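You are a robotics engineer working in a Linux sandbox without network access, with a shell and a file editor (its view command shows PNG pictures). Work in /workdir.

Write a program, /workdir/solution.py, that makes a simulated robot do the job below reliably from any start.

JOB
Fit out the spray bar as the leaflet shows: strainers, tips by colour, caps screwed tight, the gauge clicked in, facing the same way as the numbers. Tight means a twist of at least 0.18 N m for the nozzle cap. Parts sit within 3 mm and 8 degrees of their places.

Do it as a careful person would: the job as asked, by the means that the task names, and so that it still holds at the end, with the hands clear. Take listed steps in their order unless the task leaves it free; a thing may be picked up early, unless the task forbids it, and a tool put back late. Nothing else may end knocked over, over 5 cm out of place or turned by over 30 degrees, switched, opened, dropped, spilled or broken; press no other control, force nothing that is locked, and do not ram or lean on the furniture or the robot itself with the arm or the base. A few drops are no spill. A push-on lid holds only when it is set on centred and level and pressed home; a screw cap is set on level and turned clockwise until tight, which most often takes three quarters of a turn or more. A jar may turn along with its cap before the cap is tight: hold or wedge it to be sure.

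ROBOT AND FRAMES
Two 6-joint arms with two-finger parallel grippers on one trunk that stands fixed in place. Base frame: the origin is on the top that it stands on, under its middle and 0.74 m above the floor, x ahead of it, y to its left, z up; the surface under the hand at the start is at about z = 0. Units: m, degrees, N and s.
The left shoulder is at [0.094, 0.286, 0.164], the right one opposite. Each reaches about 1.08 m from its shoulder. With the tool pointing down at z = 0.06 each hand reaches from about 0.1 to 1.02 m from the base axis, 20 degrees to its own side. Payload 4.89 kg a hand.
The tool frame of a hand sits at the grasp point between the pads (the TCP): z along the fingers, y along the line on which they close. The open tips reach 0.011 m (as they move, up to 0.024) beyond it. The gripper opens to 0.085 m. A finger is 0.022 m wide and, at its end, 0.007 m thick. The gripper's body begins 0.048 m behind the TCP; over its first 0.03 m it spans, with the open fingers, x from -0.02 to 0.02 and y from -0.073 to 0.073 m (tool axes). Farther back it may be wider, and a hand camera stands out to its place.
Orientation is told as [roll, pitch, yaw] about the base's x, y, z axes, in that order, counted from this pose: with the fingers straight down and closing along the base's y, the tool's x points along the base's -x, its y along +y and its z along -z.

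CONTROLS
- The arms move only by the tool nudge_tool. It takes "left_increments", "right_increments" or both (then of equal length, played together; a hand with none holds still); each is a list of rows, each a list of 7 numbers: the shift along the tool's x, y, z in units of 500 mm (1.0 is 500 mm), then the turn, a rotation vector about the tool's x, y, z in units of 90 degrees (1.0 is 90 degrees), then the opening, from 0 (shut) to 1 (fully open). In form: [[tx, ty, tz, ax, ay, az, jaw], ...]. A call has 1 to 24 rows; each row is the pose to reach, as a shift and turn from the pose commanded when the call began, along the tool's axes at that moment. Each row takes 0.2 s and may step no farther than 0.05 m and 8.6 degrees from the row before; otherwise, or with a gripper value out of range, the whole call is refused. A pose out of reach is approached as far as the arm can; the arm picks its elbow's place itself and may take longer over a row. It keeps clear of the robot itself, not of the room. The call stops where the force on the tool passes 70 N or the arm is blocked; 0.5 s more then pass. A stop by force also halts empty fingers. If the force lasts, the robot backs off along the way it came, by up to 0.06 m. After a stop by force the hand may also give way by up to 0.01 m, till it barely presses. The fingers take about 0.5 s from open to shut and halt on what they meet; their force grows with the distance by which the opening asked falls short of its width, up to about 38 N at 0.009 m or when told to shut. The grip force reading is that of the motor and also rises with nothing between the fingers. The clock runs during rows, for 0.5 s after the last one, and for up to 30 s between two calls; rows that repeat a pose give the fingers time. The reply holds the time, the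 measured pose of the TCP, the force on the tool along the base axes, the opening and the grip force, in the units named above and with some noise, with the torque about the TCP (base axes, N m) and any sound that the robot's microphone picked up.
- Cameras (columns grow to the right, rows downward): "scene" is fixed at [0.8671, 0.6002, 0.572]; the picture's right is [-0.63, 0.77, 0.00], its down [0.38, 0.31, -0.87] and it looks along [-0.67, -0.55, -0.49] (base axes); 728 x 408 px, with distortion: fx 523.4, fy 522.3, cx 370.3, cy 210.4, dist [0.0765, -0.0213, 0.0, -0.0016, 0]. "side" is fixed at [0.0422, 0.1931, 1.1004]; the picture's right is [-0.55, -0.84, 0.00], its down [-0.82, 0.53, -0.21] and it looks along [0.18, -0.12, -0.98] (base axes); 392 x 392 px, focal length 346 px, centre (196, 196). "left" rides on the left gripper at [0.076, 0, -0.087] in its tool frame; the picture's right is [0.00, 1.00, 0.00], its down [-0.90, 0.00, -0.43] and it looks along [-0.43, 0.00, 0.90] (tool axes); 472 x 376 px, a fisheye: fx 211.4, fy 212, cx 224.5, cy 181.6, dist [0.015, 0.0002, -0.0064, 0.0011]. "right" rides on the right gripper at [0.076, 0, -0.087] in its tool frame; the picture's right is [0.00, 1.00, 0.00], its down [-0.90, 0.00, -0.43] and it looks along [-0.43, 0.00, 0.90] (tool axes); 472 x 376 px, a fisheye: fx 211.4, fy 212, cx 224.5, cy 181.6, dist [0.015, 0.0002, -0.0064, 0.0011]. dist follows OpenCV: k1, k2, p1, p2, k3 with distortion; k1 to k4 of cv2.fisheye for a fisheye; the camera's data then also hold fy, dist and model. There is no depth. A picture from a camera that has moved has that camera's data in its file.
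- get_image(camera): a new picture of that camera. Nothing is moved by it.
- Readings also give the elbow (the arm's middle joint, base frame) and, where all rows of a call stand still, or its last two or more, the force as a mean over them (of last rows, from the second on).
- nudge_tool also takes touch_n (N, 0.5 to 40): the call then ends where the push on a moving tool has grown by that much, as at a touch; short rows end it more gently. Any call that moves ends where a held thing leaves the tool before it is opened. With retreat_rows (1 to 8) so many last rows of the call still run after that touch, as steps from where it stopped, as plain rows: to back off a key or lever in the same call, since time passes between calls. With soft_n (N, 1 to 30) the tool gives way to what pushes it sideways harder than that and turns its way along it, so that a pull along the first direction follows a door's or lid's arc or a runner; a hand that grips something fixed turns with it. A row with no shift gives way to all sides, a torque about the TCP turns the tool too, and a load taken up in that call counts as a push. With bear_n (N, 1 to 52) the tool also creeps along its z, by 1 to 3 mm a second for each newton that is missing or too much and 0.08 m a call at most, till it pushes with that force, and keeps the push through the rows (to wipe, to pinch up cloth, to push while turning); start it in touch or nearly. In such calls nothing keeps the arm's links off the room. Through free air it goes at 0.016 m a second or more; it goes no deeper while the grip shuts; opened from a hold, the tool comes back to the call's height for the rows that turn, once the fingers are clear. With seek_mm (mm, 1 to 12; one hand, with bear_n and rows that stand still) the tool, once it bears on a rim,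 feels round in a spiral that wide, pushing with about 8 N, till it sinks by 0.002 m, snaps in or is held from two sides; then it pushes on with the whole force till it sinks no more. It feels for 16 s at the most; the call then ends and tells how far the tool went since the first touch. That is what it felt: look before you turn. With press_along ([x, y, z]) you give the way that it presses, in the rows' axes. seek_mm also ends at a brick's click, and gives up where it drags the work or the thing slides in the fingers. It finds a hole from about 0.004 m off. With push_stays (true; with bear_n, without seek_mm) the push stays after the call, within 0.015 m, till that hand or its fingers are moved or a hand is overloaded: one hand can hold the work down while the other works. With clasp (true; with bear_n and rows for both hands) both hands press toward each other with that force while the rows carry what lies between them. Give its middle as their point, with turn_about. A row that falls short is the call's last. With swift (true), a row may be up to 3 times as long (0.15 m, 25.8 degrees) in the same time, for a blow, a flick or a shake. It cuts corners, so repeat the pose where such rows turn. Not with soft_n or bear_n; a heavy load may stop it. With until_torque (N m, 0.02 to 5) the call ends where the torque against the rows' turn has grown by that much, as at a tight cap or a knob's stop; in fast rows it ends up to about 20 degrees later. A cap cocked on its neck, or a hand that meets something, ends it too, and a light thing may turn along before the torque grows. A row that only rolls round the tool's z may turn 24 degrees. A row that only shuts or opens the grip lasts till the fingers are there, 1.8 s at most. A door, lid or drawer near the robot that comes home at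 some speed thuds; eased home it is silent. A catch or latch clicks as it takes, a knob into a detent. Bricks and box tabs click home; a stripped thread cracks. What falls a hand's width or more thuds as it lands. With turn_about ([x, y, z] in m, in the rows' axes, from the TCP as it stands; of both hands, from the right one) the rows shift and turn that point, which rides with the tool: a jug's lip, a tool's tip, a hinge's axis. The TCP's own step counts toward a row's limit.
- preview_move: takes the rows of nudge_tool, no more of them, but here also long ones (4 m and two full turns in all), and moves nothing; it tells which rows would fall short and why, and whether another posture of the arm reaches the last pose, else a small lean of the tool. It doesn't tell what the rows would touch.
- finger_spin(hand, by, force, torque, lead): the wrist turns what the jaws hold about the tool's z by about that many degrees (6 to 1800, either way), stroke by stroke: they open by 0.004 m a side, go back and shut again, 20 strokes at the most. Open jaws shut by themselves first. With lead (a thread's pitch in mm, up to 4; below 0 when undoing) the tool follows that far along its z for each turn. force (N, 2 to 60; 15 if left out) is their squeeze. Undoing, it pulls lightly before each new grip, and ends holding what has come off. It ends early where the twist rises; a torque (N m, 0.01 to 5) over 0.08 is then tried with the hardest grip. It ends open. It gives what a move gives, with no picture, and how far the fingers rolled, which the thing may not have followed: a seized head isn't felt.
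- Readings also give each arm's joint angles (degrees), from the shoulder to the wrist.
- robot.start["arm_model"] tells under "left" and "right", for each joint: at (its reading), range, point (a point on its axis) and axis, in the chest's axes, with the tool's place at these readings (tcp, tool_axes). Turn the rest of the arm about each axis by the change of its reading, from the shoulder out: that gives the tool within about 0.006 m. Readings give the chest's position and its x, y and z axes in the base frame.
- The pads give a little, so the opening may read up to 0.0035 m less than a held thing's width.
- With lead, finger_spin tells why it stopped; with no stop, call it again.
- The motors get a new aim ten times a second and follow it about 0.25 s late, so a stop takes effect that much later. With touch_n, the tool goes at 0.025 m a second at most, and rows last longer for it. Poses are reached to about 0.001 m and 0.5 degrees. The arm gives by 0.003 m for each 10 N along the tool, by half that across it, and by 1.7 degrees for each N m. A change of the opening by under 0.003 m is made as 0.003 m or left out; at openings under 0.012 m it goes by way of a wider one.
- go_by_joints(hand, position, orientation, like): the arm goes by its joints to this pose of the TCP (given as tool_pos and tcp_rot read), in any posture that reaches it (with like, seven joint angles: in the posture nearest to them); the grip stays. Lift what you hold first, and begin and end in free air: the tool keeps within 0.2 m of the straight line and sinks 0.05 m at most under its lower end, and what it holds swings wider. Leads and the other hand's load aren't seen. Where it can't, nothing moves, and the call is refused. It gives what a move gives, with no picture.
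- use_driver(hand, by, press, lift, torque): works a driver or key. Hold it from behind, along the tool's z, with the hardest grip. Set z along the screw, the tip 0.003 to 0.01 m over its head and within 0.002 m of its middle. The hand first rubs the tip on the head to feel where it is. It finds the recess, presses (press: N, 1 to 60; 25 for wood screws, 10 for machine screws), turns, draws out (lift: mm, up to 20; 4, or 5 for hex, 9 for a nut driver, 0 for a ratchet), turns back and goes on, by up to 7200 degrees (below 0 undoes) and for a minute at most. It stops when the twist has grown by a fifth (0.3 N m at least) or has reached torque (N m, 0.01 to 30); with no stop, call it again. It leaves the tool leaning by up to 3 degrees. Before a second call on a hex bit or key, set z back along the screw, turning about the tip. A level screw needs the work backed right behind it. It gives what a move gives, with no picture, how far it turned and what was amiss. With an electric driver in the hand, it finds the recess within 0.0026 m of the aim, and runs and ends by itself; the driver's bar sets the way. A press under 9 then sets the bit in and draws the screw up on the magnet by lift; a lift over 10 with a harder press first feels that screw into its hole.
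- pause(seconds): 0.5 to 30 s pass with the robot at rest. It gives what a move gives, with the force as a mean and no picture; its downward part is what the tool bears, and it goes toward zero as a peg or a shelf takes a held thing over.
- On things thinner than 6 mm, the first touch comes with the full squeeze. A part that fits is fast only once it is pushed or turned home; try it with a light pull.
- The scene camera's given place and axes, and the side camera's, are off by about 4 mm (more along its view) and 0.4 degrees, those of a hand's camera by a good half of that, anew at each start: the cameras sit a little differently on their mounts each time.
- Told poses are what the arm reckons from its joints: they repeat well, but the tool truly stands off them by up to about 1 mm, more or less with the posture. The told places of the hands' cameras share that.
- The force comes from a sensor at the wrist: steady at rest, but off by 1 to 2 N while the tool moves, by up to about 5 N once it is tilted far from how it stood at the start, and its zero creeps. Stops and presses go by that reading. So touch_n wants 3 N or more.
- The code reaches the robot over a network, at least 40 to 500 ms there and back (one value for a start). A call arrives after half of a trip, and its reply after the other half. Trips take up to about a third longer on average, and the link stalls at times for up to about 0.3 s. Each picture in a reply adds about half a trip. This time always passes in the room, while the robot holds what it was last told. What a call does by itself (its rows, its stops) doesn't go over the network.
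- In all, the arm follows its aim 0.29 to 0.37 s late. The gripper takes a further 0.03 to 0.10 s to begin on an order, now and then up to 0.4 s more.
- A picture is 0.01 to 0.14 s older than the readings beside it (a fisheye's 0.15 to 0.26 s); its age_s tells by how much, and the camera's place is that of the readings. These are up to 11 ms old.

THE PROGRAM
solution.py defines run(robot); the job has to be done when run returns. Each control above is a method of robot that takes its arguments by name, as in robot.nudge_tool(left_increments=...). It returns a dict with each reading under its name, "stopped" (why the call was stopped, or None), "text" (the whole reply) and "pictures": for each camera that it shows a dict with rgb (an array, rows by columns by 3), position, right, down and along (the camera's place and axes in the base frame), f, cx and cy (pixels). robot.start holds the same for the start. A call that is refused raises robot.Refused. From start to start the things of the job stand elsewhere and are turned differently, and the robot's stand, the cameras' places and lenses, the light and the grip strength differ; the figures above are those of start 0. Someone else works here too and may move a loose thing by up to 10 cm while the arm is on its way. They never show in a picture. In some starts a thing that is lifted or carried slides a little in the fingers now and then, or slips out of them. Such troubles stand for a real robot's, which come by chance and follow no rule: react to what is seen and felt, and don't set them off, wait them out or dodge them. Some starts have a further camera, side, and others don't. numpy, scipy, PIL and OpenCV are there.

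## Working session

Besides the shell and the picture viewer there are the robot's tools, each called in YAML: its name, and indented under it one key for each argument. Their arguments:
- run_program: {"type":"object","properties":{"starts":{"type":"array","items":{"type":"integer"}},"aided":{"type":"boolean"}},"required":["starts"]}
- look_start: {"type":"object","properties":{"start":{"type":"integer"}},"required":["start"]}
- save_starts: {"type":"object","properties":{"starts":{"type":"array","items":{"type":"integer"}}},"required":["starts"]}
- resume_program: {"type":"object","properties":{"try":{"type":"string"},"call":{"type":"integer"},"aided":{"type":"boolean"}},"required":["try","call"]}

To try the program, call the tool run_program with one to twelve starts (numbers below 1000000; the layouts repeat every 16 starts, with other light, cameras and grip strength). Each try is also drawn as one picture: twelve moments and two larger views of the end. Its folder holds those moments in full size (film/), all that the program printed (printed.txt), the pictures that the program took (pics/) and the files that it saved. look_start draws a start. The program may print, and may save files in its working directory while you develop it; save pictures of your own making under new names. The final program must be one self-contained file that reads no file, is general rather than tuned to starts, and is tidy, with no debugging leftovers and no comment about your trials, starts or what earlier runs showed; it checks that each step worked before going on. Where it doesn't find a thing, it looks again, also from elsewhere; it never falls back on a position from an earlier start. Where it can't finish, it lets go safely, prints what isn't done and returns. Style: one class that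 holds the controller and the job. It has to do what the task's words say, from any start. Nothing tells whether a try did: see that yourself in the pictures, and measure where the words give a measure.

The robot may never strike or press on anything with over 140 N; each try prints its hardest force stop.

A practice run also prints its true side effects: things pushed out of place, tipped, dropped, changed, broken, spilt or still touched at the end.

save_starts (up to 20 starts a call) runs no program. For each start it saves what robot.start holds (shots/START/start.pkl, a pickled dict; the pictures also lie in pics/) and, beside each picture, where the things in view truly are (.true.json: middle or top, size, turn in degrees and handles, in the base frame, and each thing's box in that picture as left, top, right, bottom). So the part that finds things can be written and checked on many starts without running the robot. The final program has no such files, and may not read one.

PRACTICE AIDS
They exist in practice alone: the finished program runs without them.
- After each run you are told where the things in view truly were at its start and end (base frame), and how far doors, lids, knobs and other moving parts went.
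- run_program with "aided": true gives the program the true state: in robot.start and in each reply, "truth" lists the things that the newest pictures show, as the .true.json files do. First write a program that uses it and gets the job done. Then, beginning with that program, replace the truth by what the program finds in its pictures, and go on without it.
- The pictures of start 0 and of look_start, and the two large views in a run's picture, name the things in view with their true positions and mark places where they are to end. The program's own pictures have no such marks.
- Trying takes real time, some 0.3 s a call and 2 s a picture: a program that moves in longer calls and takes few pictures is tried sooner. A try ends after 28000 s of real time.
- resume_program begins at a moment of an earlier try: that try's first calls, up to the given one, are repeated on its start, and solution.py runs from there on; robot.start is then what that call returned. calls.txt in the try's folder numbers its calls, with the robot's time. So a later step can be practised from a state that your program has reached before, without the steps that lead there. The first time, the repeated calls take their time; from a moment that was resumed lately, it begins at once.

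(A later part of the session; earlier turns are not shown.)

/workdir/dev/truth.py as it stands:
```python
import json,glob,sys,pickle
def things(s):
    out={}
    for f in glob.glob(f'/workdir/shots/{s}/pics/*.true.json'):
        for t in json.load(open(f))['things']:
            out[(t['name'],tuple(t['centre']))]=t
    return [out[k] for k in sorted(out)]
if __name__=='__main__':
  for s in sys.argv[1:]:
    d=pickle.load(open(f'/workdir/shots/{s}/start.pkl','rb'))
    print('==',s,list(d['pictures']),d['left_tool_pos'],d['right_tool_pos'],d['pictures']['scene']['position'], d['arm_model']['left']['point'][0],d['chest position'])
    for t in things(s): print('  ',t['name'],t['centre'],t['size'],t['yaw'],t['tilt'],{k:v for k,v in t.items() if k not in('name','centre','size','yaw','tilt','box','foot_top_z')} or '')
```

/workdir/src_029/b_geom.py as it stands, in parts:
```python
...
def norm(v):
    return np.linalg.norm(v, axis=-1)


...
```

run_program:
  starts: [120,121,122,123,130,146,128,133,135,139,140,143]

```text
start 120: the program ran to its end; ended at 1140 s after 338 calls; force stops 0; side effects: none; picture: runs/030_start120/film.png
truly, at the start (base frame, m): nozzle strainer middle [0.23, 0.435, 0.012], turned 106.0 degrees; spray tip middle [0.424, 0.256, 0.012], turned 7.0 degrees; nozzle strainer middle [0.195, 0.229, 0.012], turned -72.0 degrees; spray tip middle [0.521, 0.311, 0.012], turned -25.0 degrees; nozzle strainer middle [0.255, 0.271, 0.017], turned -90.0 degrees; spray tip middle [0.409, 0.084, 0.012], turned -44.0 degrees; nozzle strainer middle [0.118, 0.073, 0.012], turned 54.0 degrees; spray tip middle [0.414, 0.332, 0.012], turned -66.0 degrees; nozzle cap middle [0.098, -0.229, 0.01], turned -54.0 degrees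; nozzle cap middle [0.317, -0.46, 0.01], turned -135.0 degrees; nozzle cap middle [0.305, -0.274, 0.018], turned -41.0 degrees; nozzle cap middle [0.326, -0.351, 0.018], turned -57.0 degrees; pressure gauge middle [0.409, -0.181, 0.011], turned 99.0 degrees; leaflet middle [0.578, 0.011, 0.133], turned -87.0 degrees; black tip block middle [0.345, 0.295, 0.006], turned -90.0 degrees; blue gauge block middle [0.425, -0.32, 0.011], turned -90.0 degrees
truly, at the end (base frame, m): nozzle strainer middle [0.3, -0.11, 0.066], turned 16.0 degrees; spray tip middle [0.3, 0.085, 0.084], turned -53.0 degrees; nozzle strainer middle [0.3, -0.044, 0.066], turned 177.0 degrees; spray tip middle [0.3, 0.02, 0.084], turned 79.0 degrees; nozzle strainer middle [0.3, 0.085, 0.066], turned -47.0 degrees; spray tip middle [0.3, -0.045, 0.084], turned 166.0 degrees; nozzle strainer middle [0.3, 0.02, 0.066], turned -153.0 degrees; spray tip middle [0.3, -0.11, 0.084], turned -36.0 degrees; nozzle cap middle [0.3, -0.11, 0.074], turned -34.0 degrees; nozzle cap middle [0.3, -0.045, 0.074], turned -83.0 degrees; nozzle cap middle [0.3, 0.02, 0.074], turned -149.0 degrees; nozzle cap middle [0.3, 0.085, 0.074], turned -124.0 degrees; pressure gauge middle [0.3, -0.172, 0.095], turned -90.0 degrees; blue gauge block middle [0.425, -0.32, 0.011], turned -90.0 degrees; black tip block middle [0.345, 0.295, 0.006], turned -90.0 degrees; white kitting board middle [0.295, -0.32, 0.006], turned -90.0 degrees

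start 121: the program ran to its end; ended at 1164 s after 373 calls; force stops 0; side effects: none; picture: runs/030_start121/film.png
truly, at the start (base frame, m): nozzle strainer middle [0.35, 0.4, 0.012], turned -155.0 degrees; spray tip middle [0.308, 0.202, 0.018], turned -96.0 degrees; nozzle strainer middle [0.054, 0.295, 0.012], turned 42.0 degrees; spray tip middle [0.349, 0.47, 0.012], turned -100.0 degrees; nozzle strainer middle [0.064, 0.227, 0.012], turned 104.0 degrees; spray tip middle [0.303, 0.154, 0.018], turned -96.0 degrees; nozzle strainer middle [0.223, 0.176, 0.012], turned -21.0 degrees; spray tip middle [0.288, 0.45, 0.012], turned 163.0 degrees; nozzle cap middle [0.009, -0.224, 0.01], turned 122.0 degrees; nozzle cap middle [0.301, -0.482, 0.01], turned 26.0 degrees; nozzle cap middle [0.276, -0.289, 0.018], turned -68.0 degrees; nozzle cap middle [0.367, -0.398, 0.01], turned -115.0 degrees; pressure gauge middle [0.327, -0.211, 0.011], turned 29.0 degrees; leaflet middle [0.522, 0.065, 0.133], turned -79.0 degrees; blue gauge block middle [0.375, -0.32, 0.011], turned -90.0 degrees
truly, at the end (base frame, m): nozzle strainer middle [0.25, 0.02, 0.066], turned 36.0 degrees; spray tip middle [0.25, 0.085, 0.084], turned -142.0 degrees; nozzle strainer middle [0.25, -0.045, 0.066], turned 73.0 degrees; spray tip middle [0.25, 0.02, 0.084], turned 79.0 degrees; spray tip middle [0.25, -0.045, 0.084], turned -85.0 degrees; nozzle strainer middle [0.25, 0.085, 0.066], turned -83.0 degrees; spray tip middle [0.25, -0.111, 0.084], turned -48.0 degrees; nozzle cap middle [0.25, -0.11, 0.074], turned 25.0 degrees; nozzle cap middle [0.25, 0.02, 0.074], turned -144.0 degrees; nozzle cap middle [0.25, 0.085, 0.074], turned 74.0 degrees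; nozzle cap middle [0.25, -0.045, 0.074], turned 29.0 degrees; pressure gauge middle [0.25, -0.173, 0.096], turned -90.0 degrees; blue gauge block middle [0.375, -0.32, 0.011], turned -90.0 degrees; white kitting board middle [0.245, -0.32, 0.006], turned -90.0 degrees
Trying again: the gauge slipped out of the fingers.

start 122: the program ran to its end; ended at 1051 s after 329 calls; force stops 0; side effects: none; picture: runs/030_start122/film.png
truly, at the start (base frame, m): nozzle strainer middle [0.237, 0.4, 0.012], turned 81.0 degrees; spray tip middle [0.44, 0.253, 0.012], turned -30.0 degrees; nozzle strainer middle [0.259, 0.306, 0.012], turned -111.0 degrees; spray tip middle [0.294, 0.397, 0.012], turned 79.0 degrees; nozzle strainer middle [0.144, 0.204, 0.017], turned -83.0 degrees; spray tip middle [0.392, 0.133, 0.012], turned 82.0 degrees; nozzle strainer middle [0.239, 0.163, 0.012], turned -84.0 degrees; spray tip middle [0.41, 0.315, 0.012], turned -130.0 degrees; nozzle cap middle [0.102, -0.195, 0.01], turned -18.0 degrees; nozzle cap middle [0.166, -0.344, 0.01], turned -54.0 degrees; nozzle cap middle [0.328, -0.262, 0.01], turned 85.0 degrees; nozzle cap middle [0.334, -0.381, 0.018], turned -58.0 degrees; pressure gauge middle [0.406, -0.193, 0.011], turned 42.0 degrees; leaflet middle [0.612, 0.039, 0.133], turned -92.0 degrees; blue gauge block middle [0.425, -0.32, 0.011], turned -90.0 degrees; black tip block middle [0.345, 0.295, 0.006], turned -90.0 degrees
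truly, at the end (base frame, m): nozzle strainer middle [0.299, -0.11, 0.066], turned -104.0 degrees; spray tip middle [0.299, -0.11, 0.084], turned 165.0 degrees; nozzle strainer middle [0.3, -0.045, 0.066], turned -50.0 degrees; spray tip middle [0.3, 0.02, 0.084], turned -87.0 degrees; nozzle strainer middle [0.299, 0.02, 0.066], turned -83.0 degrees; spray tip middle [0.3, -0.045, 0.084], turned -99.0 degrees; nozzle strainer middle [0.301, 0.085, 0.066], turned -1.0 degrees; spray tip middle [0.3, 0.085, 0.084], turned -145.0 degrees; nozzle cap middle [0.3, -0.11, 0.074], turned -76.0 degrees; nozzle cap middle [0.3, -0.045, 0.074], turned 15.0 degrees; nozzle cap middle [0.3, 0.02, 0.074], turned 120.0 degrees; nozzle cap middle [0.3, 0.085, 0.074], turned 90.0 degrees; pressure gauge middle [0.3, -0.172, 0.095], turned -90.0 degrees; blue gauge block middle [0.425, -0.32, 0.011], turned -90.0 degrees; white kitting board middle [0.303, -0.349, 0.006], turned -91.0 degrees; black tip block middle [0.345, 0.295, 0.006], turned -90.0 degrees

start 123: the program ran to its end; ended at 1166 s after 372 calls; force stops 0; side effects: none; picture: runs/030_start123/film.png
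truly, at the start (base frame, m): nozzle strainer middle [0.404, 0.411, 0.012], turned -143.0 degrees; spray tip middle [0.41, 0.232, 0.009], turned 91.0 degrees; nozzle strainer middle [0.167, 0.153, 0.017], turned -97.0 degrees; spray tip middle [0.442, 0.333, 0.012], turned 145.0 degrees; nozzle strainer middle [0.215, 0.111, 0.008], turned 100.0 degrees; spray tip middle [0.371, 0.111, 0.012], turned 136.0 degrees; nozzle strainer middle [0.252, 0.17, 0.012], turned -61.0 degrees; spray tip middle [0.492, 0.267, 0.012], turned -34.0 degrees; nozzle cap middle [0.22, -0.332, 0.018], turned 8.0 degrees; nozzle cap middle [0.333, -0.501, 0.01], turned -129.0 degrees; nozzle cap middle [0.403, -0.268, 0.01], turned 50.0 degrees; nozzle cap middle [0.269, -0.384, 0.018], turned -71.0 degrees; pressure gauge middle [0.548, -0.31, 0.011], turned -39.0 degrees; leaflet middle [0.532, -0.005, 0.133], turned -88.0 degrees; black tip block middle [0.36, 0.267, 0.006], turned -93.0 degrees; blue gauge block middle [0.425, -0.37, 0.011], turned -90.0 degrees
truly, at the end (base frame, m): nozzle strainer middle [0.3, -0.095, 0.066], turned -82.0 degrees; spray tip middle [0.3, -0.16, 0.084], turned -18.0 degrees; nozzle strainer middle [0.3, 0.035, 0.066], turned 10.0 degrees; spray tip middle [0.3, -0.03, 0.084], turned -155.0 degrees; nozzle strainer middle [0.3, -0.16, 0.066], turned 101.0 degrees; spray tip middle [0.3, -0.095, 0.084], turned 90.0 degrees; nozzle strainer middle [0.3, -0.03, 0.066], turned 14.0 degrees; spray tip middle [0.3, 0.035, 0.084], turned 100.0 degrees; nozzle cap middle [0.3, -0.095, 0.074], turned 94.0 degrees; nozzle cap middle [0.3, -0.03, 0.074], turned 167.0 degrees; nozzle cap middle [0.3, -0.16, 0.074], turned 43.0 degrees; nozzle cap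 middle [0.3, 0.035, 0.074], turned -87.0 degrees; pressure gauge middle [0.3, -0.222, 0.095], turned -91.0 degrees; blue gauge block middle [0.425, -0.37, 0.011], turned -90.0 degrees; white kitting board middle [0.246, -0.346, 0.006], turned -104.0 degrees; black tip block middle [0.36, 0.267, 0.006], turned -93.0 degrees

start 130: the program ran to its end; ended at 1193 s after 360 calls; force stops 0; side effects: none; picture: runs/030_start130/film.png
truly, at the start (base frame, m): nozzle strainer middle [0.097, 0.239, 0.017], turned -56.0 degrees; spray tip middle [0.381, 0.15, 0.012], turned -75.0 degrees; nozzle strainer middle [0.123, 0.199, 0.017], turned -56.0 degrees; spray tip middle [0.227, 0.328, 0.012], turned -75.0 degrees; nozzle strainer middle [0.15, 0.159, 0.017], turned -56.0 degrees; spray tip middle [0.275, 0.095, 0.012], turned -76.0 degrees; nozzle strainer middle [0.2, 0.066, 0.008], turned -168.0 degrees; spray tip middle [0.356, 0.266, 0.012], turned 128.0 degrees; nozzle cap middle [0.363, -0.261, 0.01], turned -19.0 degrees; nozzle cap middle [0.171, -0.37, 0.018], turned 167.0 degrees; nozzle cap middle [0.239, -0.348, 0.018], turned -72.0 degrees; nozzle cap middle [0.478, -0.417, 0.01], turned 72.0 degrees; pressure gauge middle [0.434, -0.273, 0.011], turned 16.0 degrees; leaflet middle [0.596, -0.154, 0.133], turned -91.0 degrees; blue gauge block middle [0.375, -0.37, 0.011], turned -90.0 degrees; black tip block middle [0.295, 0.245, 0.006], turned -90.0 degrees
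truly, at the end (base frame, m): spray tip middle [0.25, 0.034, 0.084], turned -75.0 degrees; nozzle strainer middle [0.25, -0.03, 0.066], turned 34.0 degrees; spray tip middle [0.25, -0.03, 0.084], turned 0.0 degrees; nozzle strainer middle [0.25, 0.034, 0.066], turned 35.0 degrees; spray tip middle [0.25, -0.095, 0.084], turned 43.0 degrees; nozzle strainer middle [0.25, -0.16, 0.066], turned 121.0 degrees; spray tip middle [0.249, -0.16, 0.084], turned 157.0 degrees; nozzle cap middle [0.25, -0.095, 0.074], turned 37.0 degrees; nozzle cap middle [0.25, 0.035, 0.074], turned 129.0 degrees; nozzle cap middle [0.25, -0.16, 0.074], turned -96.0 degrees; nozzle cap middle [0.25, -0.03, 0.074], turned -38.0 degrees; pressure gauge middle [0.25, -0.222, 0.095], turned -90.0 degrees; blue gauge block middle [0.375, -0.37, 0.011], turned -90.0 degrees; white kitting board middle [0.206, -0.377, 0.006], turned -94.0 degrees; black tip block middle [0.295, 0.245, 0.006], turned -90.0 degrees

start 146: the program ran to its end; ended at 1159 s after 350 calls; force stops 0; side effects: none; picture: runs/030_start146/film.png
truly, at the start (base frame, m): nozzle strainer middle [0.097, 0.239, 0.017], turned -56.0 degrees; spray tip middle [0.381, 0.15, 0.012], turned -75.0 degrees; nozzle strainer middle [0.123, 0.199, 0.017], turned -56.0 degrees; spray tip middle [0.227, 0.328, 0.012], turned -75.0 degrees; nozzle strainer middle [0.15, 0.159, 0.017], turned -56.0 degrees; spray tip middle [0.275, 0.095, 0.012], turned -76.0 degrees; nozzle strainer middle [0.2, 0.066, 0.008], turned -168.0 degrees; spray tip middle [0.356, 0.266, 0.012], turned 128.0 degrees; nozzle cap middle [0.363, -0.261, 0.01], turned -19.0 degrees; nozzle cap middle [0.171, -0.37, 0.018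], turned 167.0 degrees; nozzle cap middle [0.239, -0.348, 0.018], turned -72.0 degrees; nozzle cap middle [0.478, -0.417, 0.01], turned 72.0 degrees; pressure gauge middle [0.434, -0.273, 0.011], turned 16.0 degrees; leaflet middle [0.596, -0.154, 0.133], turned -91.0 degrees; black tip block middle [0.295, 0.245, 0.006], turned -90.0 degrees; blue gauge block middle [0.375, -0.37, 0.011], turned -90.0 degrees
truly, at the end (base frame, m): nozzle strainer middle [0.25, -0.031, 0.066], turned 61.0 degrees; spray tip middle [0.249, -0.16, 0.084], turned 120.0 degrees; nozzle strainer middle [0.25, -0.095, 0.066], turned -43.0 degrees; spray tip middle [0.25, -0.031, 0.084], turned 15.0 degrees; spray tip middle [0.25, -0.095, 0.084], turned 27.0 degrees; nozzle strainer middle [0.25, -0.16, 0.066], turned 103.0 degrees; spray tip middle [0.25, 0.035, 0.084], turned 157.0 degrees; nozzle cap middle [0.25, -0.16, 0.074], turned -28.0 degrees; nozzle cap middle [0.25, -0.03, 0.074], turned 123.0 degrees; nozzle cap middle [0.25, 0.035, 0.074], turned -64.0 degrees; nozzle cap middle [0.25, -0.095, 0.074], turned -128.0 degrees; pressure gauge middle [0.25, -0.222, 0.095], turned -90.0 degrees; blue gauge block middle [0.375, -0.37, 0.011], turned -90.0 degrees; white kitting board middle [0.206, -0.377, 0.006], turned -94.0 degrees; black tip block middle [0.295, 0.245, 0.006], turned -90.0 degrees

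start 128: the program ran to its end; ended at 1131 s after 375 calls; force stops 0; side effects: none; picture: runs/030_start128/film.png
truly, at the start (base frame, m): nozzle strainer middle [0.185, 0.381, 0.012], turned -31.0 degrees; spray tip middle [0.345, 0.271, 0.018], turned -90.0 degrees; nozzle strainer middle [0.396, 0.356, 0.012], turned 11.0 degrees; spray tip middle [0.321, 0.422, 0.009], turned 70.0 degrees; nozzle strainer middle [0.156, 0.131, 0.012], turned 176.0 degrees; spray tip middle [0.42, 0.239, 0.012], turned 71.0 degrees; nozzle strainer middle [0.182, 0.234, 0.012], turned 30.0 degrees; spray tip middle [0.495, 0.237, 0.012], turned 176.0 degrees; nozzle cap middle [0.182, -0.168, 0.01], turned 21.0 degrees; nozzle cap middle [0.199, -0.384, 0.018], turned -96.0 degrees; nozzle cap middle [0.277, -0.344, 0.018], turned -85.0 degrees; nozzle cap middle [0.259, -0.403, 0.018], turned -74.0 degrees; pressure gauge middle [0.449, -0.082, 0.011], turned 140.0 degrees; leaflet middle [0.641, 0.008, 0.133], turned -89.0 degrees; blue gauge block middle [0.425, -0.32, 0.011], turned -90.0 degrees; black tip block middle [0.345, 0.295, 0.006], turned -90.0 degrees
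truly, at the end (base frame, m): nozzle strainer middle [0.3, -0.111, 0.066], turned 59.0 degrees; spray tip middle [0.3, 0.084, 0.084], turned -15.0 degrees; nozzle strainer middle [0.3, 0.084, 0.066], turned -17.0 degrees; spray tip middle [0.3, 0.02, 0.084], turned 12.0 degrees; spray tip middle [0.3, -0.045, 0.084], turned 85.0 degrees; spray tip middle [0.3, -0.111, 0.084], turned -124.0 degrees; nozzle cap middle [0.3, 0.085, 0.074], turned 15.0 degrees; nozzle cap middle [0.3, 0.02, 0.074], turned -138.0 degrees; nozzle cap middle [0.3, -0.045, 0.074], turned -57.0 degrees; nozzle cap middle [0.3, -0.11, 0.074], turned 158.0 degrees; pressure gauge middle [0.3, -0.172, 0.095], turned -91.0 degrees; blue gauge block middle [0.425, -0.32, 0.011], turned -90.0 degrees; black tip block middle [0.345, 0.295, 0.006], turned -90.0 degrees; white kitting board middle [0.238, -0.364, 0.006], turned -107.0 degrees; white strainer block middle [0.255, 0.295, 0.007], turned -90.0 degrees
Trying again: the fingers missed the green tip.
Trying again: the fingers missed the green tip.

start 133: the program ran to its end; ended at 990 s after 324 calls; force stops 0; side effects: none; picture: runs/030_start133/film.png
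truly, at the start (base frame, m): nozzle strainer middle [0.301, 0.429, 0.012], turned -154.0 degrees; spray tip middle [0.278, 0.175, 0.012], turned -33.0 degrees; nozzle strainer middle [0.277, 0.225, 0.012], turned 97.0 degrees; spray tip middle [0.532, 0.358, 0.012], turned -78.0 degrees; nozzle strainer middle [0.16, 0.247, 0.017], turned -68.0 degrees; spray tip middle [0.424, 0.225, 0.012], turned 74.0 degrees; nozzle strainer middle [0.178, 0.202, 0.017], turned -68.0 degrees; spray tip middle [0.542, 0.271, 0.012], turned -39.0 degrees; nozzle cap middle [0.201, -0.289, 0.018], turned -117.0 degrees; nozzle cap middle [0.181, -0.364, 0.018], turned 69.0 degrees; nozzle cap middle [0.288, -0.265, 0.01], turned 21.0 degrees; nozzle cap middle [0.414, -0.431, 0.01], turned -103.0 degrees; pressure gauge middle [0.557, -0.336, 0.011], turned 125.0 degrees; leaflet middle [0.583, 0.014, 0.133], turned -83.0 degrees; blue gauge block middle [0.425, -0.32, 0.011], turned -90.0 degrees; black tip block middle [0.345, 0.295, 0.006], turned -90.0 degrees
truly, at the end (base frame, m): nozzle strainer middle [0.301, 0.02, 0.066], turned -172.0 degrees; spray tip middle [0.3, 0.085, 0.084], turned 56.0 degrees; nozzle strainer middle [0.3, -0.045, 0.066], turned -37.0 degrees; spray tip middle [0.301, 0.02, 0.084], turned 101.0 degrees; nozzle strainer middle [0.301, -0.11, 0.066], turned -96.0 degrees; spray tip middle [0.3, -0.045, 0.084], turned -62.0 degrees; nozzle strainer middle [0.3, 0.085, 0.066], turned 32.0 degrees; spray tip middle [0.301, -0.11, 0.084], turned -84.0 degrees; nozzle cap middle [0.3, 0.085, 0.074], turned -139.0 degrees; nozzle cap middle [0.3, -0.045, 0.074], turned 94.0 degrees; nozzle cap middle [0.3, -0.11, 0.074], turned -75.0 degrees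; nozzle cap middle [0.3, 0.02, 0.074], turned 27.0 degrees; pressure gauge middle [0.3, -0.172, 0.095], turned -90.0 degrees; blue gauge block middle [0.425, -0.32, 0.011], turned -90.0 degrees; black tip block middle [0.345, 0.295, 0.006], turned -90.0 degrees; white kitting board middle [0.215, -0.331, 0.006], turned -117.0 degrees

start 135: the program ran to its end; ended at 1382 s after 432 calls; force stops 0; side effects: none; picture: runs/030_start135/film.png
truly, at the start (base frame, m): nozzle strainer middle [0.182, 0.319, 0.012], turned -113.0 degrees; spray tip middle [0.168, 0.044, 0.012], turned 176.0 degrees; nozzle strainer middle [0.14, 0.109, 0.012], turned 156.0 degrees; spray tip middle [0.243, 0.331, 0.012], turned 119.0 degrees; nozzle strainer middle [0.154, 0.198, 0.012], turned -85.0 degrees; spray tip middle [0.32, 0.106, 0.009], turned -91.0 degrees; nozzle strainer middle [0.129, 0.021, 0.012], turned -5.0 degrees; spray tip middle [0.417, 0.207, 0.009], turned 88.0 degrees; nozzle cap middle [0.075, -0.263, 0.01], turned -57.0 degrees; nozzle cap middle [0.273, -0.439, 0.018], turned -75.0 degrees; nozzle cap middle [0.336, -0.413, 0.018], turned -65.0 degrees; nozzle cap middle [0.362, -0.548, 0.01], turned 155.0 degrees; pressure gauge middle [0.539, -0.324, 0.011], turned -90.0 degrees; black tip block middle [0.359, 0.201, 0.006], turned -84.0 degrees; leaflet middle [0.582, -0.063, 0.133], turned -83.0 degrees; white strainer block middle [0.255, 0.195, 0.007], turned -90.0 degrees
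truly, at the end (base frame, m): nozzle strainer middle [0.3, -0.145, 0.066], turned -135.0 degrees; spray tip middle [0.3, -0.015, 0.084], turned 40.0 degrees; nozzle strainer middle [0.3, -0.081, 0.066], turned 62.0 degrees; spray tip middle [0.3, -0.081, 0.084], turned 164.0 degrees; spray tip middle [0.3, -0.145, 0.084], turned -140.0 degrees; nozzle strainer middle [0.3, -0.21, 0.066], turned 43.0 degrees; spray tip middle [0.299, -0.21, 0.084], turned -27.0 degrees; nozzle cap middle [0.3, -0.21, 0.074], turned -50.0 degrees; nozzle cap middle [0.3, -0.08, 0.074], turned -44.0 degrees; nozzle cap middle [0.3, -0.015, 0.074], turned 105.0 degrees; nozzle cap middle [0.3, -0.145, 0.074], turned -166.0 degrees; pressure gauge middle [0.3, -0.272, 0.095], turned -90.0 degrees; blue gauge block middle [0.425, -0.42, 0.011], turned -90.0 degrees; white kitting board middle [0.301, -0.406, 0.006], turned -86.0 degrees
Trying again: the fingers missed the strainer.
Trying again: the fingers met something on their way to the strainer.
Trying again: the fingers met something on their way to the strainer.
Trying again: the fingers met something on their way to the strainer.

start 139: the program ran to its end; ended at 1218 s after 380 calls; force stops 0; side effects: none; picture: runs/030_start139/film.png
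truly, at the start (base frame, m): nozzle strainer middle [0.404, 0.411, 0.012], turned -143.0 degrees; spray tip middle [0.41, 0.232, 0.009], turned 91.0 degrees; nozzle strainer middle [0.167, 0.153, 0.017], turned -97.0 degrees; spray tip middle [0.442, 0.333, 0.012], turned 145.0 degrees; nozzle strainer middle [0.215, 0.111, 0.008], turned 100.0 degrees; spray tip middle [0.371, 0.111, 0.012], turned 136.0 degrees; nozzle strainer middle [0.252, 0.17, 0.012], turned -61.0 degrees; spray tip middle [0.492, 0.267, 0.012], turned -34.0 degrees; nozzle cap middle [0.22, -0.332, 0.018], turned 8.0 degrees; nozzle cap middle [0.333, -0.501, 0.01], turned -129.0 degrees; nozzle cap middle [0.403, -0.268, 0.01], turned 50.0 degrees; nozzle cap middle [0.269, -0.384, 0.018], turned -71.0 degrees; pressure gauge middle [0.548, -0.31, 0.011], turned -39.0 degrees; leaflet middle [0.532, -0.005, 0.133], turned -88.0 degrees; blue gauge block middle [0.425, -0.37, 0.011], turned -90.0 degrees; black tip block middle [0.36, 0.267, 0.006], turned -93.0 degrees
truly, at the end (base frame, m): nozzle strainer middle [0.3, -0.03, 0.066], turned 58.0 degrees; spray tip middle [0.3, -0.16, 0.084], turned 4.0 degrees; spray tip middle [0.3, -0.03, 0.084], turned 3.0 degrees; nozzle strainer middle [0.3, -0.16, 0.066], turned 93.0 degrees; spray tip middle [0.3, -0.095, 0.084], turned -29.0 degrees; spray tip middle [0.3, 0.036, 0.084], turned -94.0 degrees; nozzle cap middle [0.3, -0.03, 0.074], turned -42.0 degrees; nozzle cap middle [0.3, -0.16, 0.074], turned -75.0 degrees; nozzle cap middle [0.3, 0.035, 0.074], turned -150.0 degrees; nozzle cap middle [0.3, -0.095, 0.074], turned -78.0 degrees; pressure gauge middle [0.301, -0.222, 0.095], turned -91.0 degrees; blue gauge block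 middle [0.425, -0.37, 0.011], turned -90.0 degrees; white kitting board middle [0.246, -0.346, 0.006], turned -104.0 degrees; black tip block middle [0.36, 0.267, 0.006], turned -93.0 degrees

start 140: the program ran to its end; ended at 1158 s after 334 calls; force stops 0; side effects: none; picture: runs/030_start140/film.png
truly, at the start (base frame, m): nozzle strainer middle [0.357, 0.436, 0.012], turned 116.0 degrees; spray tip middle [0.453, 0.159, 0.018], turned -98.0 degrees; nozzle strainer middle [0.209, 0.33, 0.012], turned -91.0 degrees; spray tip middle [0.383, 0.388, 0.012], turned 83.0 degrees; nozzle strainer middle [0.2, 0.272, 0.012], turned 17.0 degrees; spray tip middle [0.333, 0.21, 0.012], turned -76.0 degrees; nozzle strainer middle [0.255, 0.223, 0.017], turned -90.0 degrees; spray tip middle [0.358, 0.326, 0.012], turned 158.0 degrees; nozzle cap middle [0.207, -0.241, 0.018], turned -39.0 degrees; nozzle cap middle [0.148, -0.305, 0.018], turned -93.0 degrees; nozzle cap middle [0.407, -0.165, 0.01], turned -108.0 degrees; nozzle cap middle [0.208, -0.32, 0.018], turned -71.0 degrees; pressure gauge middle [0.434, -0.459, 0.011], turned -15.0 degrees; leaflet middle [0.625, -0.057, 0.133], turned -94.0 degrees; blue gauge block middle [0.425, -0.32, 0.011], turned -90.0 degrees; black tip block middle [0.456, 0.183, 0.006], turned -98.0 degrees
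truly, at the end (base frame, m): nozzle strainer middle [0.3, -0.045, 0.066], turned -64.0 degrees; spray tip middle [0.299, 0.085, 0.084], turned 96.0 degrees; spray tip middle [0.3, 0.02, 0.084], turned -82.0 degrees; nozzle strainer middle [0.3, -0.111, 0.066], turned 1.0 degrees; spray tip middle [0.3, -0.045, 0.084], turned 13.0 degrees; nozzle strainer middle [0.3, 0.085, 0.066], turned -59.0 degrees; spray tip middle [0.3, -0.111, 0.084], turned 7.0 degrees; nozzle cap middle [0.3, -0.045, 0.074], turned -13.0 degrees; nozzle cap middle [0.3, 0.02, 0.074], turned -53.0 degrees; nozzle cap middle [0.3, -0.11, 0.074], turned 42.0 degrees; nozzle cap middle [0.3, 0.085, 0.074], turned 79.0 degrees; pressure gauge middle [0.3, -0.172, 0.095], turned -91.0 degrees; blue gauge block middle [0.425, -0.32, 0.011], turned -90.0 degrees; white strainer block middle [0.255, 0.295, 0.007], turned -90.0 degrees

start 143: the program ran to its end; ended at 1110 s after 343 calls; force stops 0; side effects: none; picture: runs/030_start143/film.png
truly, at the start (base frame, m): nozzle strainer middle [0.201, 0.405, 0.012], turned 150.0 degrees; spray tip middle [0.394, 0.265, 0.012], turned 176.0 degrees; nozzle strainer middle [0.167, 0.308, 0.012], turned -73.0 degrees; spray tip middle [0.421, 0.386, 0.012], turned -103.0 degrees; nozzle strainer middle [0.184, 0.259, 0.012], turned 64.0 degrees; spray tip middle [0.333, 0.121, 0.012], turned -28.0 degrees; nozzle strainer middle [0.195, 0.079, 0.012], turned 39.0 degrees; spray tip middle [0.403, 0.335, 0.012], turned -110.0 degrees; nozzle cap middle [0.14, -0.199, 0.01], turned -153.0 degrees; nozzle cap middle [0.049, -0.189, 0.01], turned -11.0 degrees; nozzle cap middle [0.374, -0.093, 0.01], turned 50.0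 degrees; nozzle cap middle [0.326, -0.351, 0.018], turned -57.0 degrees; pressure gauge middle [0.438, -0.276, 0.011], turned 32.0 degrees; leaflet middle [0.569, 0.044, 0.133], turned -106.0 degrees; black tip block middle [0.345, 0.295, 0.006], turned -90.0 degrees; blue gauge block middle [0.449, -0.353, 0.011], turned -81.0 degrees
truly, at the end (base frame, m): nozzle strainer middle [0.3, 0.02, 0.066], turned -147.0 degrees; spray tip middle [0.3, 0.085, 0.084], turned 176.0 degrees; nozzle strainer middle [0.3, -0.11, 0.066], turned -106.0 degrees; spray tip middle [0.3, 0.02, 0.084], turned 92.0 degrees; nozzle strainer middle [0.3, -0.045, 0.066], turned 77.0 degrees; spray tip middle [0.3, -0.045, 0.084], turned -14.0 degrees; nozzle strainer middle [0.3, 0.085, 0.066], turned 130.0 degrees; spray tip middle [0.3, -0.11, 0.084], turned 69.0 degrees; nozzle cap middle [0.3, -0.045, 0.074], turned -167.0 degrees; nozzle cap middle [0.3, -0.11, 0.074], turned -1.0 degrees; nozzle cap middle [0.3, 0.02, 0.074], turned -179.0 degrees; nozzle cap middle [0.3, 0.085, 0.074], turned 71.0 degrees; pressure gauge middle [0.301, -0.172, 0.095], turned -90.0 degrees; blue gauge block middle [0.449, -0.353, 0.011], turned -81.0 degrees; black tip block middle [0.345, 0.295, 0.006], turned -90.0 degrees; white kitting board middle [0.295, -0.32, 0.006], turned -90.0 degrees
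Trying again: the fingers missed the strainer.
```

```bash
cd /workdir; tail -32 runs/030_start121/calls.txt | tr '\n' ';'; echo; for f in runs/026_*/log.txt; do echo $f; grep -E "snap|pressed|GAUGE|SLIP" $f | cut -c1-190 | tail -7; done 2>/dev/null | head -70
```

```text
342 1088.7 s nudge_tool;343 1094.0 s nudge_tool;344 1098.7 s nudge_tool;345 1099.0 s get_image;346 1101.8 s nudge_tool;347 1102.0 s get_image;348 1107.7 s nudge_tool;349 1111.6 s nudge_tool;350 1113.7 s nudge_tool;351 1115.7 s nudge_tool;352 1120.0 s nudge_tool;353 1121.5 s nudge_tool;354 1121.7 s get_image;355 1124.0 s nudge_tool;356 1124.2 s get_image;357 1126.5 s nudge_tool;358 1128.1 s nudge_tool;359 1131.3 s nudge_tool;360 1132.8 s nudge_tool;361 1135.8 s nudge_tool;362 1137.2 s nudge_tool;363 1140.1 s nudge_tool;364 1141.6 s nudge_tool;365 1144.0 s nudge_tool;366 1145.4 s nudge_tool;367 1148.4 s nudge_tool;368 1149.8 s nudge_tool;369 1152.9 s nudge_tool;370 1156.2 s nudge_tool;371 1158.0 s nudge_tool;372 1160.1 s nudge_tool;373 1164.0 s nudge_tool;
runs/026_start101/log.txt
   94 c34   GAUGE [([0.3, -0.173, 0.105], -90.0, 1)]
  118 c44   GAUGE [([0.3, -0.174, 0.101], -90.0, 3)]
  118 c45   GAUGE [([0.3, -0.174, 0.101], -90.0, 3)]
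  140 c54     >  heard: snap F [-5.1, 2.7, 45.1] op 0.0
  146 c55   pressed True
  146 c56   GAUGE [([0.3, -0.173, 0.095], -90.0, 2)]
  150 c57 LEAFLET [([0.583, 0.014, 0.133], -83.0)] GAUGE [([0.3, -0.173, 0.095], -90.0, 2)]
runs/026_start103/log.txt
  128 c46   SLIP mode 3 (0.8 -0.2 5.2) [2.0, -0.6, 17.1] False
  130 c49   GAUGE [([0.3, -0.272, 0.1], -91.0, 0)]
  134 c51   GAUGE [([0.3, -0.272, 0.1], -91.0, 0)]
  159 c61     >  heard: snap F [-5.7, 0.9, 43.1] op 0.0
  164 c62   pressed True
  164 c63   GAUGE [([0.3, -0.272, 0.095], -91.0, 1)]
  168 c64 LEAFLET [([0.582, -0.063, 0.133], -83.0)] GAUGE [([0.3, -0.272, 0.095], -91.0, 1)]
runs/026_start107/log.txt
   87 c29   SLIP mode 3 (0.1 -0.6 5.1) [0.7, 0.3, 1.9] False
   89 c32   GAUGE [([0.3, -0.222, 0.099], -91.0, 1)]
   93 c34   GAUGE [([0.3, -0.222, 0.099], -91.0, 1)]
  119 c44     >  heard: snap F [-3.8, -3.7, 45.6] op 0.0
  124 c45   pressed True
  124 c46   GAUGE [([0.3, -0.222, 0.095], -90.0, 1)]
  129 c47 LEAFLET [([0.532, -0.006, 0.133], -88.0)] GAUGE [([0.3, -0.222, 0.095], -90.0, 1)]
runs/026_start65/log.txt
   91 c36   GAUGE [([0.303, -0.118, 0.106], -90.0, 9)]
  114 c46   GAUGE [([0.414, -0.11, 0.015], 46.0, 75)]
  114 c47   GAUGE [([0.414, -0.11, 0.015], 46.0, 75)]
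  129 c53   pressed False
  129 c54   GAUGE [([0.414, -0.11, 0.015], 46.0, 75)]
  279 c118     >  heard: snap F [0.2, 3.5, 28.2] op 0.0385
  293 c122 LEAFLET [([0.539, 0.056, 0.133], -89.0)] GAUGE [([0.3, -0.123, 0.095], -90.0, 3)]
runs/026_start73/log.txt
  174 c62   SLIP mode 4 (-0.4 -0.7 3.8) [-2.1, -2.9, -2.4] False
  178 c66   GAUGE [([0.25, -0.173, 0.1], -115.0, 1)]
  182 c68   GAUGE [([0.25, -0.173, 0.1], -115.0, 1)]
  206 c77     >  heard: snap F [-5.8, 3.3, 45.9] op 0.0
  211 c78   pressed True
  211 c79   GAUGE [([0.25, -0.173, 0.095], -90.0, 2)]
  215 c80 LEAFLET [([0.522, 0.065, 0.133], -79.0)] GAUGE [([0.25, -0.173, 0.095], -90.0, 2)]
runs/026_start74/log.txt
   87 c30   SLIP mode 2 (-0.0 -0.5 5.3) [-0.4, -3.8, 1.8] False
   89 c33   GAUGE [([0.3, -0.172, 0.1], -90.0, 1)]
   93 c35   GAUGE [([0.3, -0.172, 0.1], -90.0, 1)]
  112 c43     >  heard: snap F [-4.7, -1.3, 45.4] op 0.0
  117 c44   pressed True
  117 c45   GAUGE [([0.301, -0.172, 0.095], -90.0, 1)]
  121 c46 LEAFLET [([0.612, 0.04, 0.133], -92.0)] GAUGE [([0.301, -0.172, 0.095], -90.0, 1)]
runs/026_start76/log.txt
   90 c32   SLIP mode 4 (-0.2 0.3 7.1) [-1.0, -1.8, 5.7] False
   94 c36   GAUGE [([0.3, -0.172, 0.101], -65.0, 1)]
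   97 c38   GAUGE [([0.3, -0.172, 0.101], -65.0, 1)]
  123 c48     >  heard: snap F [-4.0, 3.5, 44.7] op 0.0
  128 c49   pressed True
  128 c50   GAUGE [([0.3, -0.173, 0.095], -89.0, 3)]
  132 c51 LEAFLET [([0.625, -0.057, 0.133], -93.0)] GAUGE [([0.3, -0.173, 0.095], -89.0, 3)]
runs/026_start96/log.txt
   88 c29   SLIP mode 2 (-0.2 0.2 6.5) [-0.6, 1.0, 7.7] False
   90 c32   GAUGE [([0.3, -0.172, 0.101], -90.0, 1)]
   94 c34   GAUGE [([0.3, -0.172, 0.101], -90.0, 1)]
  121 c44     >  heard: snap F [-3.9, 3.3, 45.4] op 0.0
  127 c45   pressed True
  127 c46   GAUGE [([0.3, -0.172, 0.095], -91.0, 0)]
  133 c47 LEAFLET [([0.641, 0.008, 0.133], -89.0)] GAUGE [([0.3, -0.172, 0.095], -91.0, 0)]
runs/026_start98/log.txt
  191 c64   SLIP mode 3 (-0.0 -0.2 3.9) [-2.8, 2.6, 1.3] False
  192 c67   GAUGE [([0.25, -0.222, 0.099], -91.0, 1)]
  197 c69   GAUGE [([0.25, -0.222, 0.099], -91.0, 1)]
  217 c77     >  heard: snap F [-6.6, -2.6, 46.7] op 0.0
  222 c78   pressed True
```

```bash
cd /workdir; cat dev/t10.py | head -30; ls runs/030_start135/pics | grep png | head -60 | tr '\n' ' '; sed -n 1,110p runs/030_start135/calls.txt | awk '{printf "%s:%s:%s ", $1,$2,substr($4,1,1)}'
```

```text
exec(open('/workdir/dev/dry.py').read().split("if __name__")[0])
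def fake(J,hand,q,op=0.054):
    P,A,_=forward(J.arms[hand],np.reshape(q,(1,6))); r=dict(J.readings)
    r[hand+'_tool_pos']=P[0].tolist(); r[hand+'_tcp_rot']=Rotation.from_matrix(A[0]@DOWN).as_euler('xyz',degrees=True).tolist(); r[hand+'_joint angles']=np.insert(np.ravel(q),2,0).tolist(); r[hand+'_opening']=op; J.readings=r
if __name__=='__main__':
    J=setup(1); G=[p for p in J.loose if p.kind is GAUGE][0]; J.loose=[G]
    fake(J,'left',J.parked('left')); fake(J,'right',inverse(J.arms['right'],[0.3,-0.06,0.14],DOWN))
    def follow(hand,places,axes,touch=None):
        q=inverse(J.arms[hand],places[-1],axes[-1]); print('follow',len(places),q.round(),J.room(hand,q).round(4)); fake(J,hand,q)
    J.follow=follow; J.photograph=lambda h:None; J.develop=lambda p:None
    pl=J.plan(G,J.seats[4],find_clutter(J.overview,G,0.006)); print(desc(pl),inverse(J.arms['right'],pl.pick.place,pl.pick.axes).round())
    J.inspect('right',pl.pick,G.place)
000_left.png 000_right.png 000_scene.png 000_side.png 006_right.png 009_right.png 013_left.png 015_left.png 018_left.png 020_left.png 031_left.png 034_left.png 037_left.png 039_left.png 048_left.png 050_left.png 058_left.png 060_left.png 070_left.png 073_left.png 075_left.png 077_left.png 085_left.png 087_left.png 096_left.png 099_left.png 102_left.png 104_left.png 112_left.png 114_left.png 122_left.png 124_left.png 128_left.png 130_left.png 137_left.png 139_left.png 142_left.png 144_left.png 146_left.png 148_left.png 155_right.png 157_right.png 161_left.png 163_left.png 167_left.png 169_left.png 176_left.png 178_left.png 186_left.png 189_left.png 191_left.png 193_left.png 201_left.png 203_left.png 210_left.png 212_left.png 216_left.png 218_left.png 224_left.png 226_left.png 1:3.3:n 2:4.9:n 3:8.1:n 4:10.1:n 5:10.3:g 6:13.2:n 7:13.5:g 8:17.1:n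 9:19.2:n 10:19.5:g 11:22.4:n 12:22.6:g 13:56.3:n 14:56.5:g 15:59.4:n 16:59.6:g 17:63.9:n 18:68.1:n 19:69.8:n 20:71.3:n 21:73.5:n 22:78.8:n 23:81.9:n 24:82.2:g 25:85.1:n 26:85.3:g 27:90.9:n 28:91.1:g 29:94.0:n 30:94.2:g 31:99.3:n 32:102.6:n 33:104.7:n 34:110.0:n 35:111.9:n 36:112.2:g 37:115.0:n 38:115.2:g 39:119.3:n 40:123.3:n 41:124.8:n 42:127.0:n 43:130.1:n 44:130.4:g 45:132.8:n 46:133.0:g 47:135.3:n 48:136.9:n 49:142.6:n 50:143.9:n 51:145.4:n 52:147.5:n 53:149.6:n 54:149.8:g 55:152.7:n 56:152.9:g 57:157.1:n 58:157.4:g 59:160.2:n 60:160.5:g 61:164.8:n 62:168.7:n 63:170.2:n 64:172.4:n 65:176.6:n 66:176.8:g 67:179.2:n 68:179.5:g 69:181.8:n 70:183.3:n 71:189.1:n 72:190.4:n 73:191.9:n 74:194.0:n 75:196.1:n 76:196.3:g 77:199.1:n 78:199.3:g 79:204.6:n 80:206.2:n 81:206.4:g 82:209.4:n 83:209.6:g 84:213.4:n 85:217.3:n 86:218.8:n 87:221.0:n 88:225.3:n 89:225.6:g 90:228.1:n 91:228.3:g 92:230.6:n 93:232.1:n 94:237.9:n 95:239.5:n 96:241.6:n 97:243.6:n 98:243.9:g 99:246.7:n 100:246.9:g 101:252.5:n 102:254.5:n 103:254.7:g 104:257.5:n 105:257.8:g 106:261.9:n 107:265.5:n 108:267.7:n 109:272.8:n 110:275.5:n 
```

```bash
cd /workdir; cmp solution.py src_029/solution_final_029.txt && cat > solution.py <<'E'
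import numpy as np
from scipy.spatial.transform import Rotation
def run(robot):
    s=robot.start; print([l for l in s["text"].split("\n") if "heard" in l or "snap" in l])
    hand=min(("left","right"),key=lambda h:np.linalg.norm(np.array(s[h+"_tool_pos"])-[0.25,-0.172,0.11]))
    A=Rotation.from_euler("xyz",s[hand+"_tcp_rot"],degrees=True).as_matrix()@np.diag([-1.,1,-1])
    def gauge():
        t=robot.get_image(camera="scene").get("truth"); t=t if isinstance(t,list) else t["things"]
        return [(x["centre"],x["yaw"],x["tilt"]) for x in t if x["name"]=="pressure gauge"]
    print(hand,s[hand+"_tool_pos"],s[hand+"_wrist_force"],gauge())
    for k in range(9):
        row=[*(A[2]*0.0015/0.5),0,0,0,0]
        r=robot.nudge_tool(**{hand+"_increments":[row]*3}); print(r[hand+"_tool_pos"],r[hand+"_wrist_force"],gauge())
        if r[hand+"_wrist_force"][2]<-9: break
E
python3 - <<'E'
import cv2,numpy as np
t=[]
for n in (102,104,112,114,122,124,128,130,137,139,142,144):
    c=cv2.imread(f'/workdir/runs/030_start135/pics/{n:03d}_left.png'); c=cv2.resize(c,(425,338)); cv2.putText(c,str(n),(5,20),0,0.7,(0,0,255),2); t.append(c)
cv2.imwrite('/workdir/v/ends.png',np.vstack([np.hstack(t[i:i+3]) for i in range(0,12,3)]))
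E
sed -n 108,165p runs/030_start135/calls.txt | awk '{printf "%s:%s:%s ", $1,$2,substr($4,1,1)}'; sed -n 1,20p dev/dry.py
```

```text
108:267.7:n 109:272.8:n 110:275.5:n 111:275.8:g 112:278.5:n 113:278.8:g 114:284.9:n 115:285.1:g 116:288.1:n 117:288.4:g 118:293.6:n 119:293.9:g 120:296.7:n 121:297.0:g 122:303.0:n 123:305.7:n 124:307.8:n 125:313.0:n 126:315.1:n 127:315.4:g 128:318.3:n 129:318.5:g 130:322.2:n 131:324.4:n 132:324.6:g 133:327.5:n 134:327.8:g 135:360.4:n 136:362.4:n 137:362.7:g 138:365.5:n 139:365.7:g 140:370.2:n 141:374.1:n 142:375.6:n 143:377.7:n 144:380.9:n 145:381.2:g 146:383.6:n 147:383.8:g 148:386.1:n 149:387.8:n 150:393.5:n 151:395.1:n 152:396.6:n 153:398.7:n 154:400.7:n 155:401.0:g 156:403.8:n 157:404.0:g 158:408.3:n 159:408.5:g 160:411.3:n 161:411.6:g 162:415.1:n 163:419.0:n 164:420.6:n 165:422.7:n exec(open('/workdir/dev/offl.py').read())
from truth import things
def truth_part(t):
    n=t['name']; kind={'nozzle strainer':STRAINER,'spray tip':TIPS['red'],'nozzle cap':CAP,'pressure gauge':GAUGE}.get(n)
    if not kind: return None
    tl=t['tilt'] if t['tilt']>3 else 0
    ax=turn(UP,t['yaw']-90)@turn(Y,tl)
    if kind is GAUGE and tl==0: ax=turn(UP,t['yaw']-90)
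    c=np.array(t['centre'],float); c[2]=max(c[2]-0.0005,stand_height(kind,ax))
    return Record(kind=kind,place=c,axes=ax,tilt=tl)
def setup(s):
    offs,lf,bar=pickle.load(open(f'data/s{s}/scene.pk','rb'))
    shots=[mk(ld(f'data/s{s}/{h}{k}.pkl'),h,offs[h]) for h in HANDS for k in (0,1)]
    bar=find_bar(shots)
    J=SprayBarFitter(Record(start=st)); J.floor=0.035
    J.overview=[mk(ld(f'data/s{s}/{h}{k}.pkl'),h,offs[h],scene_solids(lf,bar)) for h in HANDS for k in (0,1)]
    J.fixtures=[solid(placed(LEAFLET,lf),0.003)]+[solid(placed(b,bar),0.001) for b in (BAR_BODY,*BAR_FEET,*BAR_INLET)]
    for y in NECK_PLACES+(0,):
        p=placed(np.array([0,y,NECK_TOP]),bar); J.seats.append(Record(place=p,axes=bar.axes@turn(UP,180),spheres=np.array([[*(p-UP*0.008),0.0135]])))
    J.loose=[p for p in map(truth_part,things(s)) if p]
```

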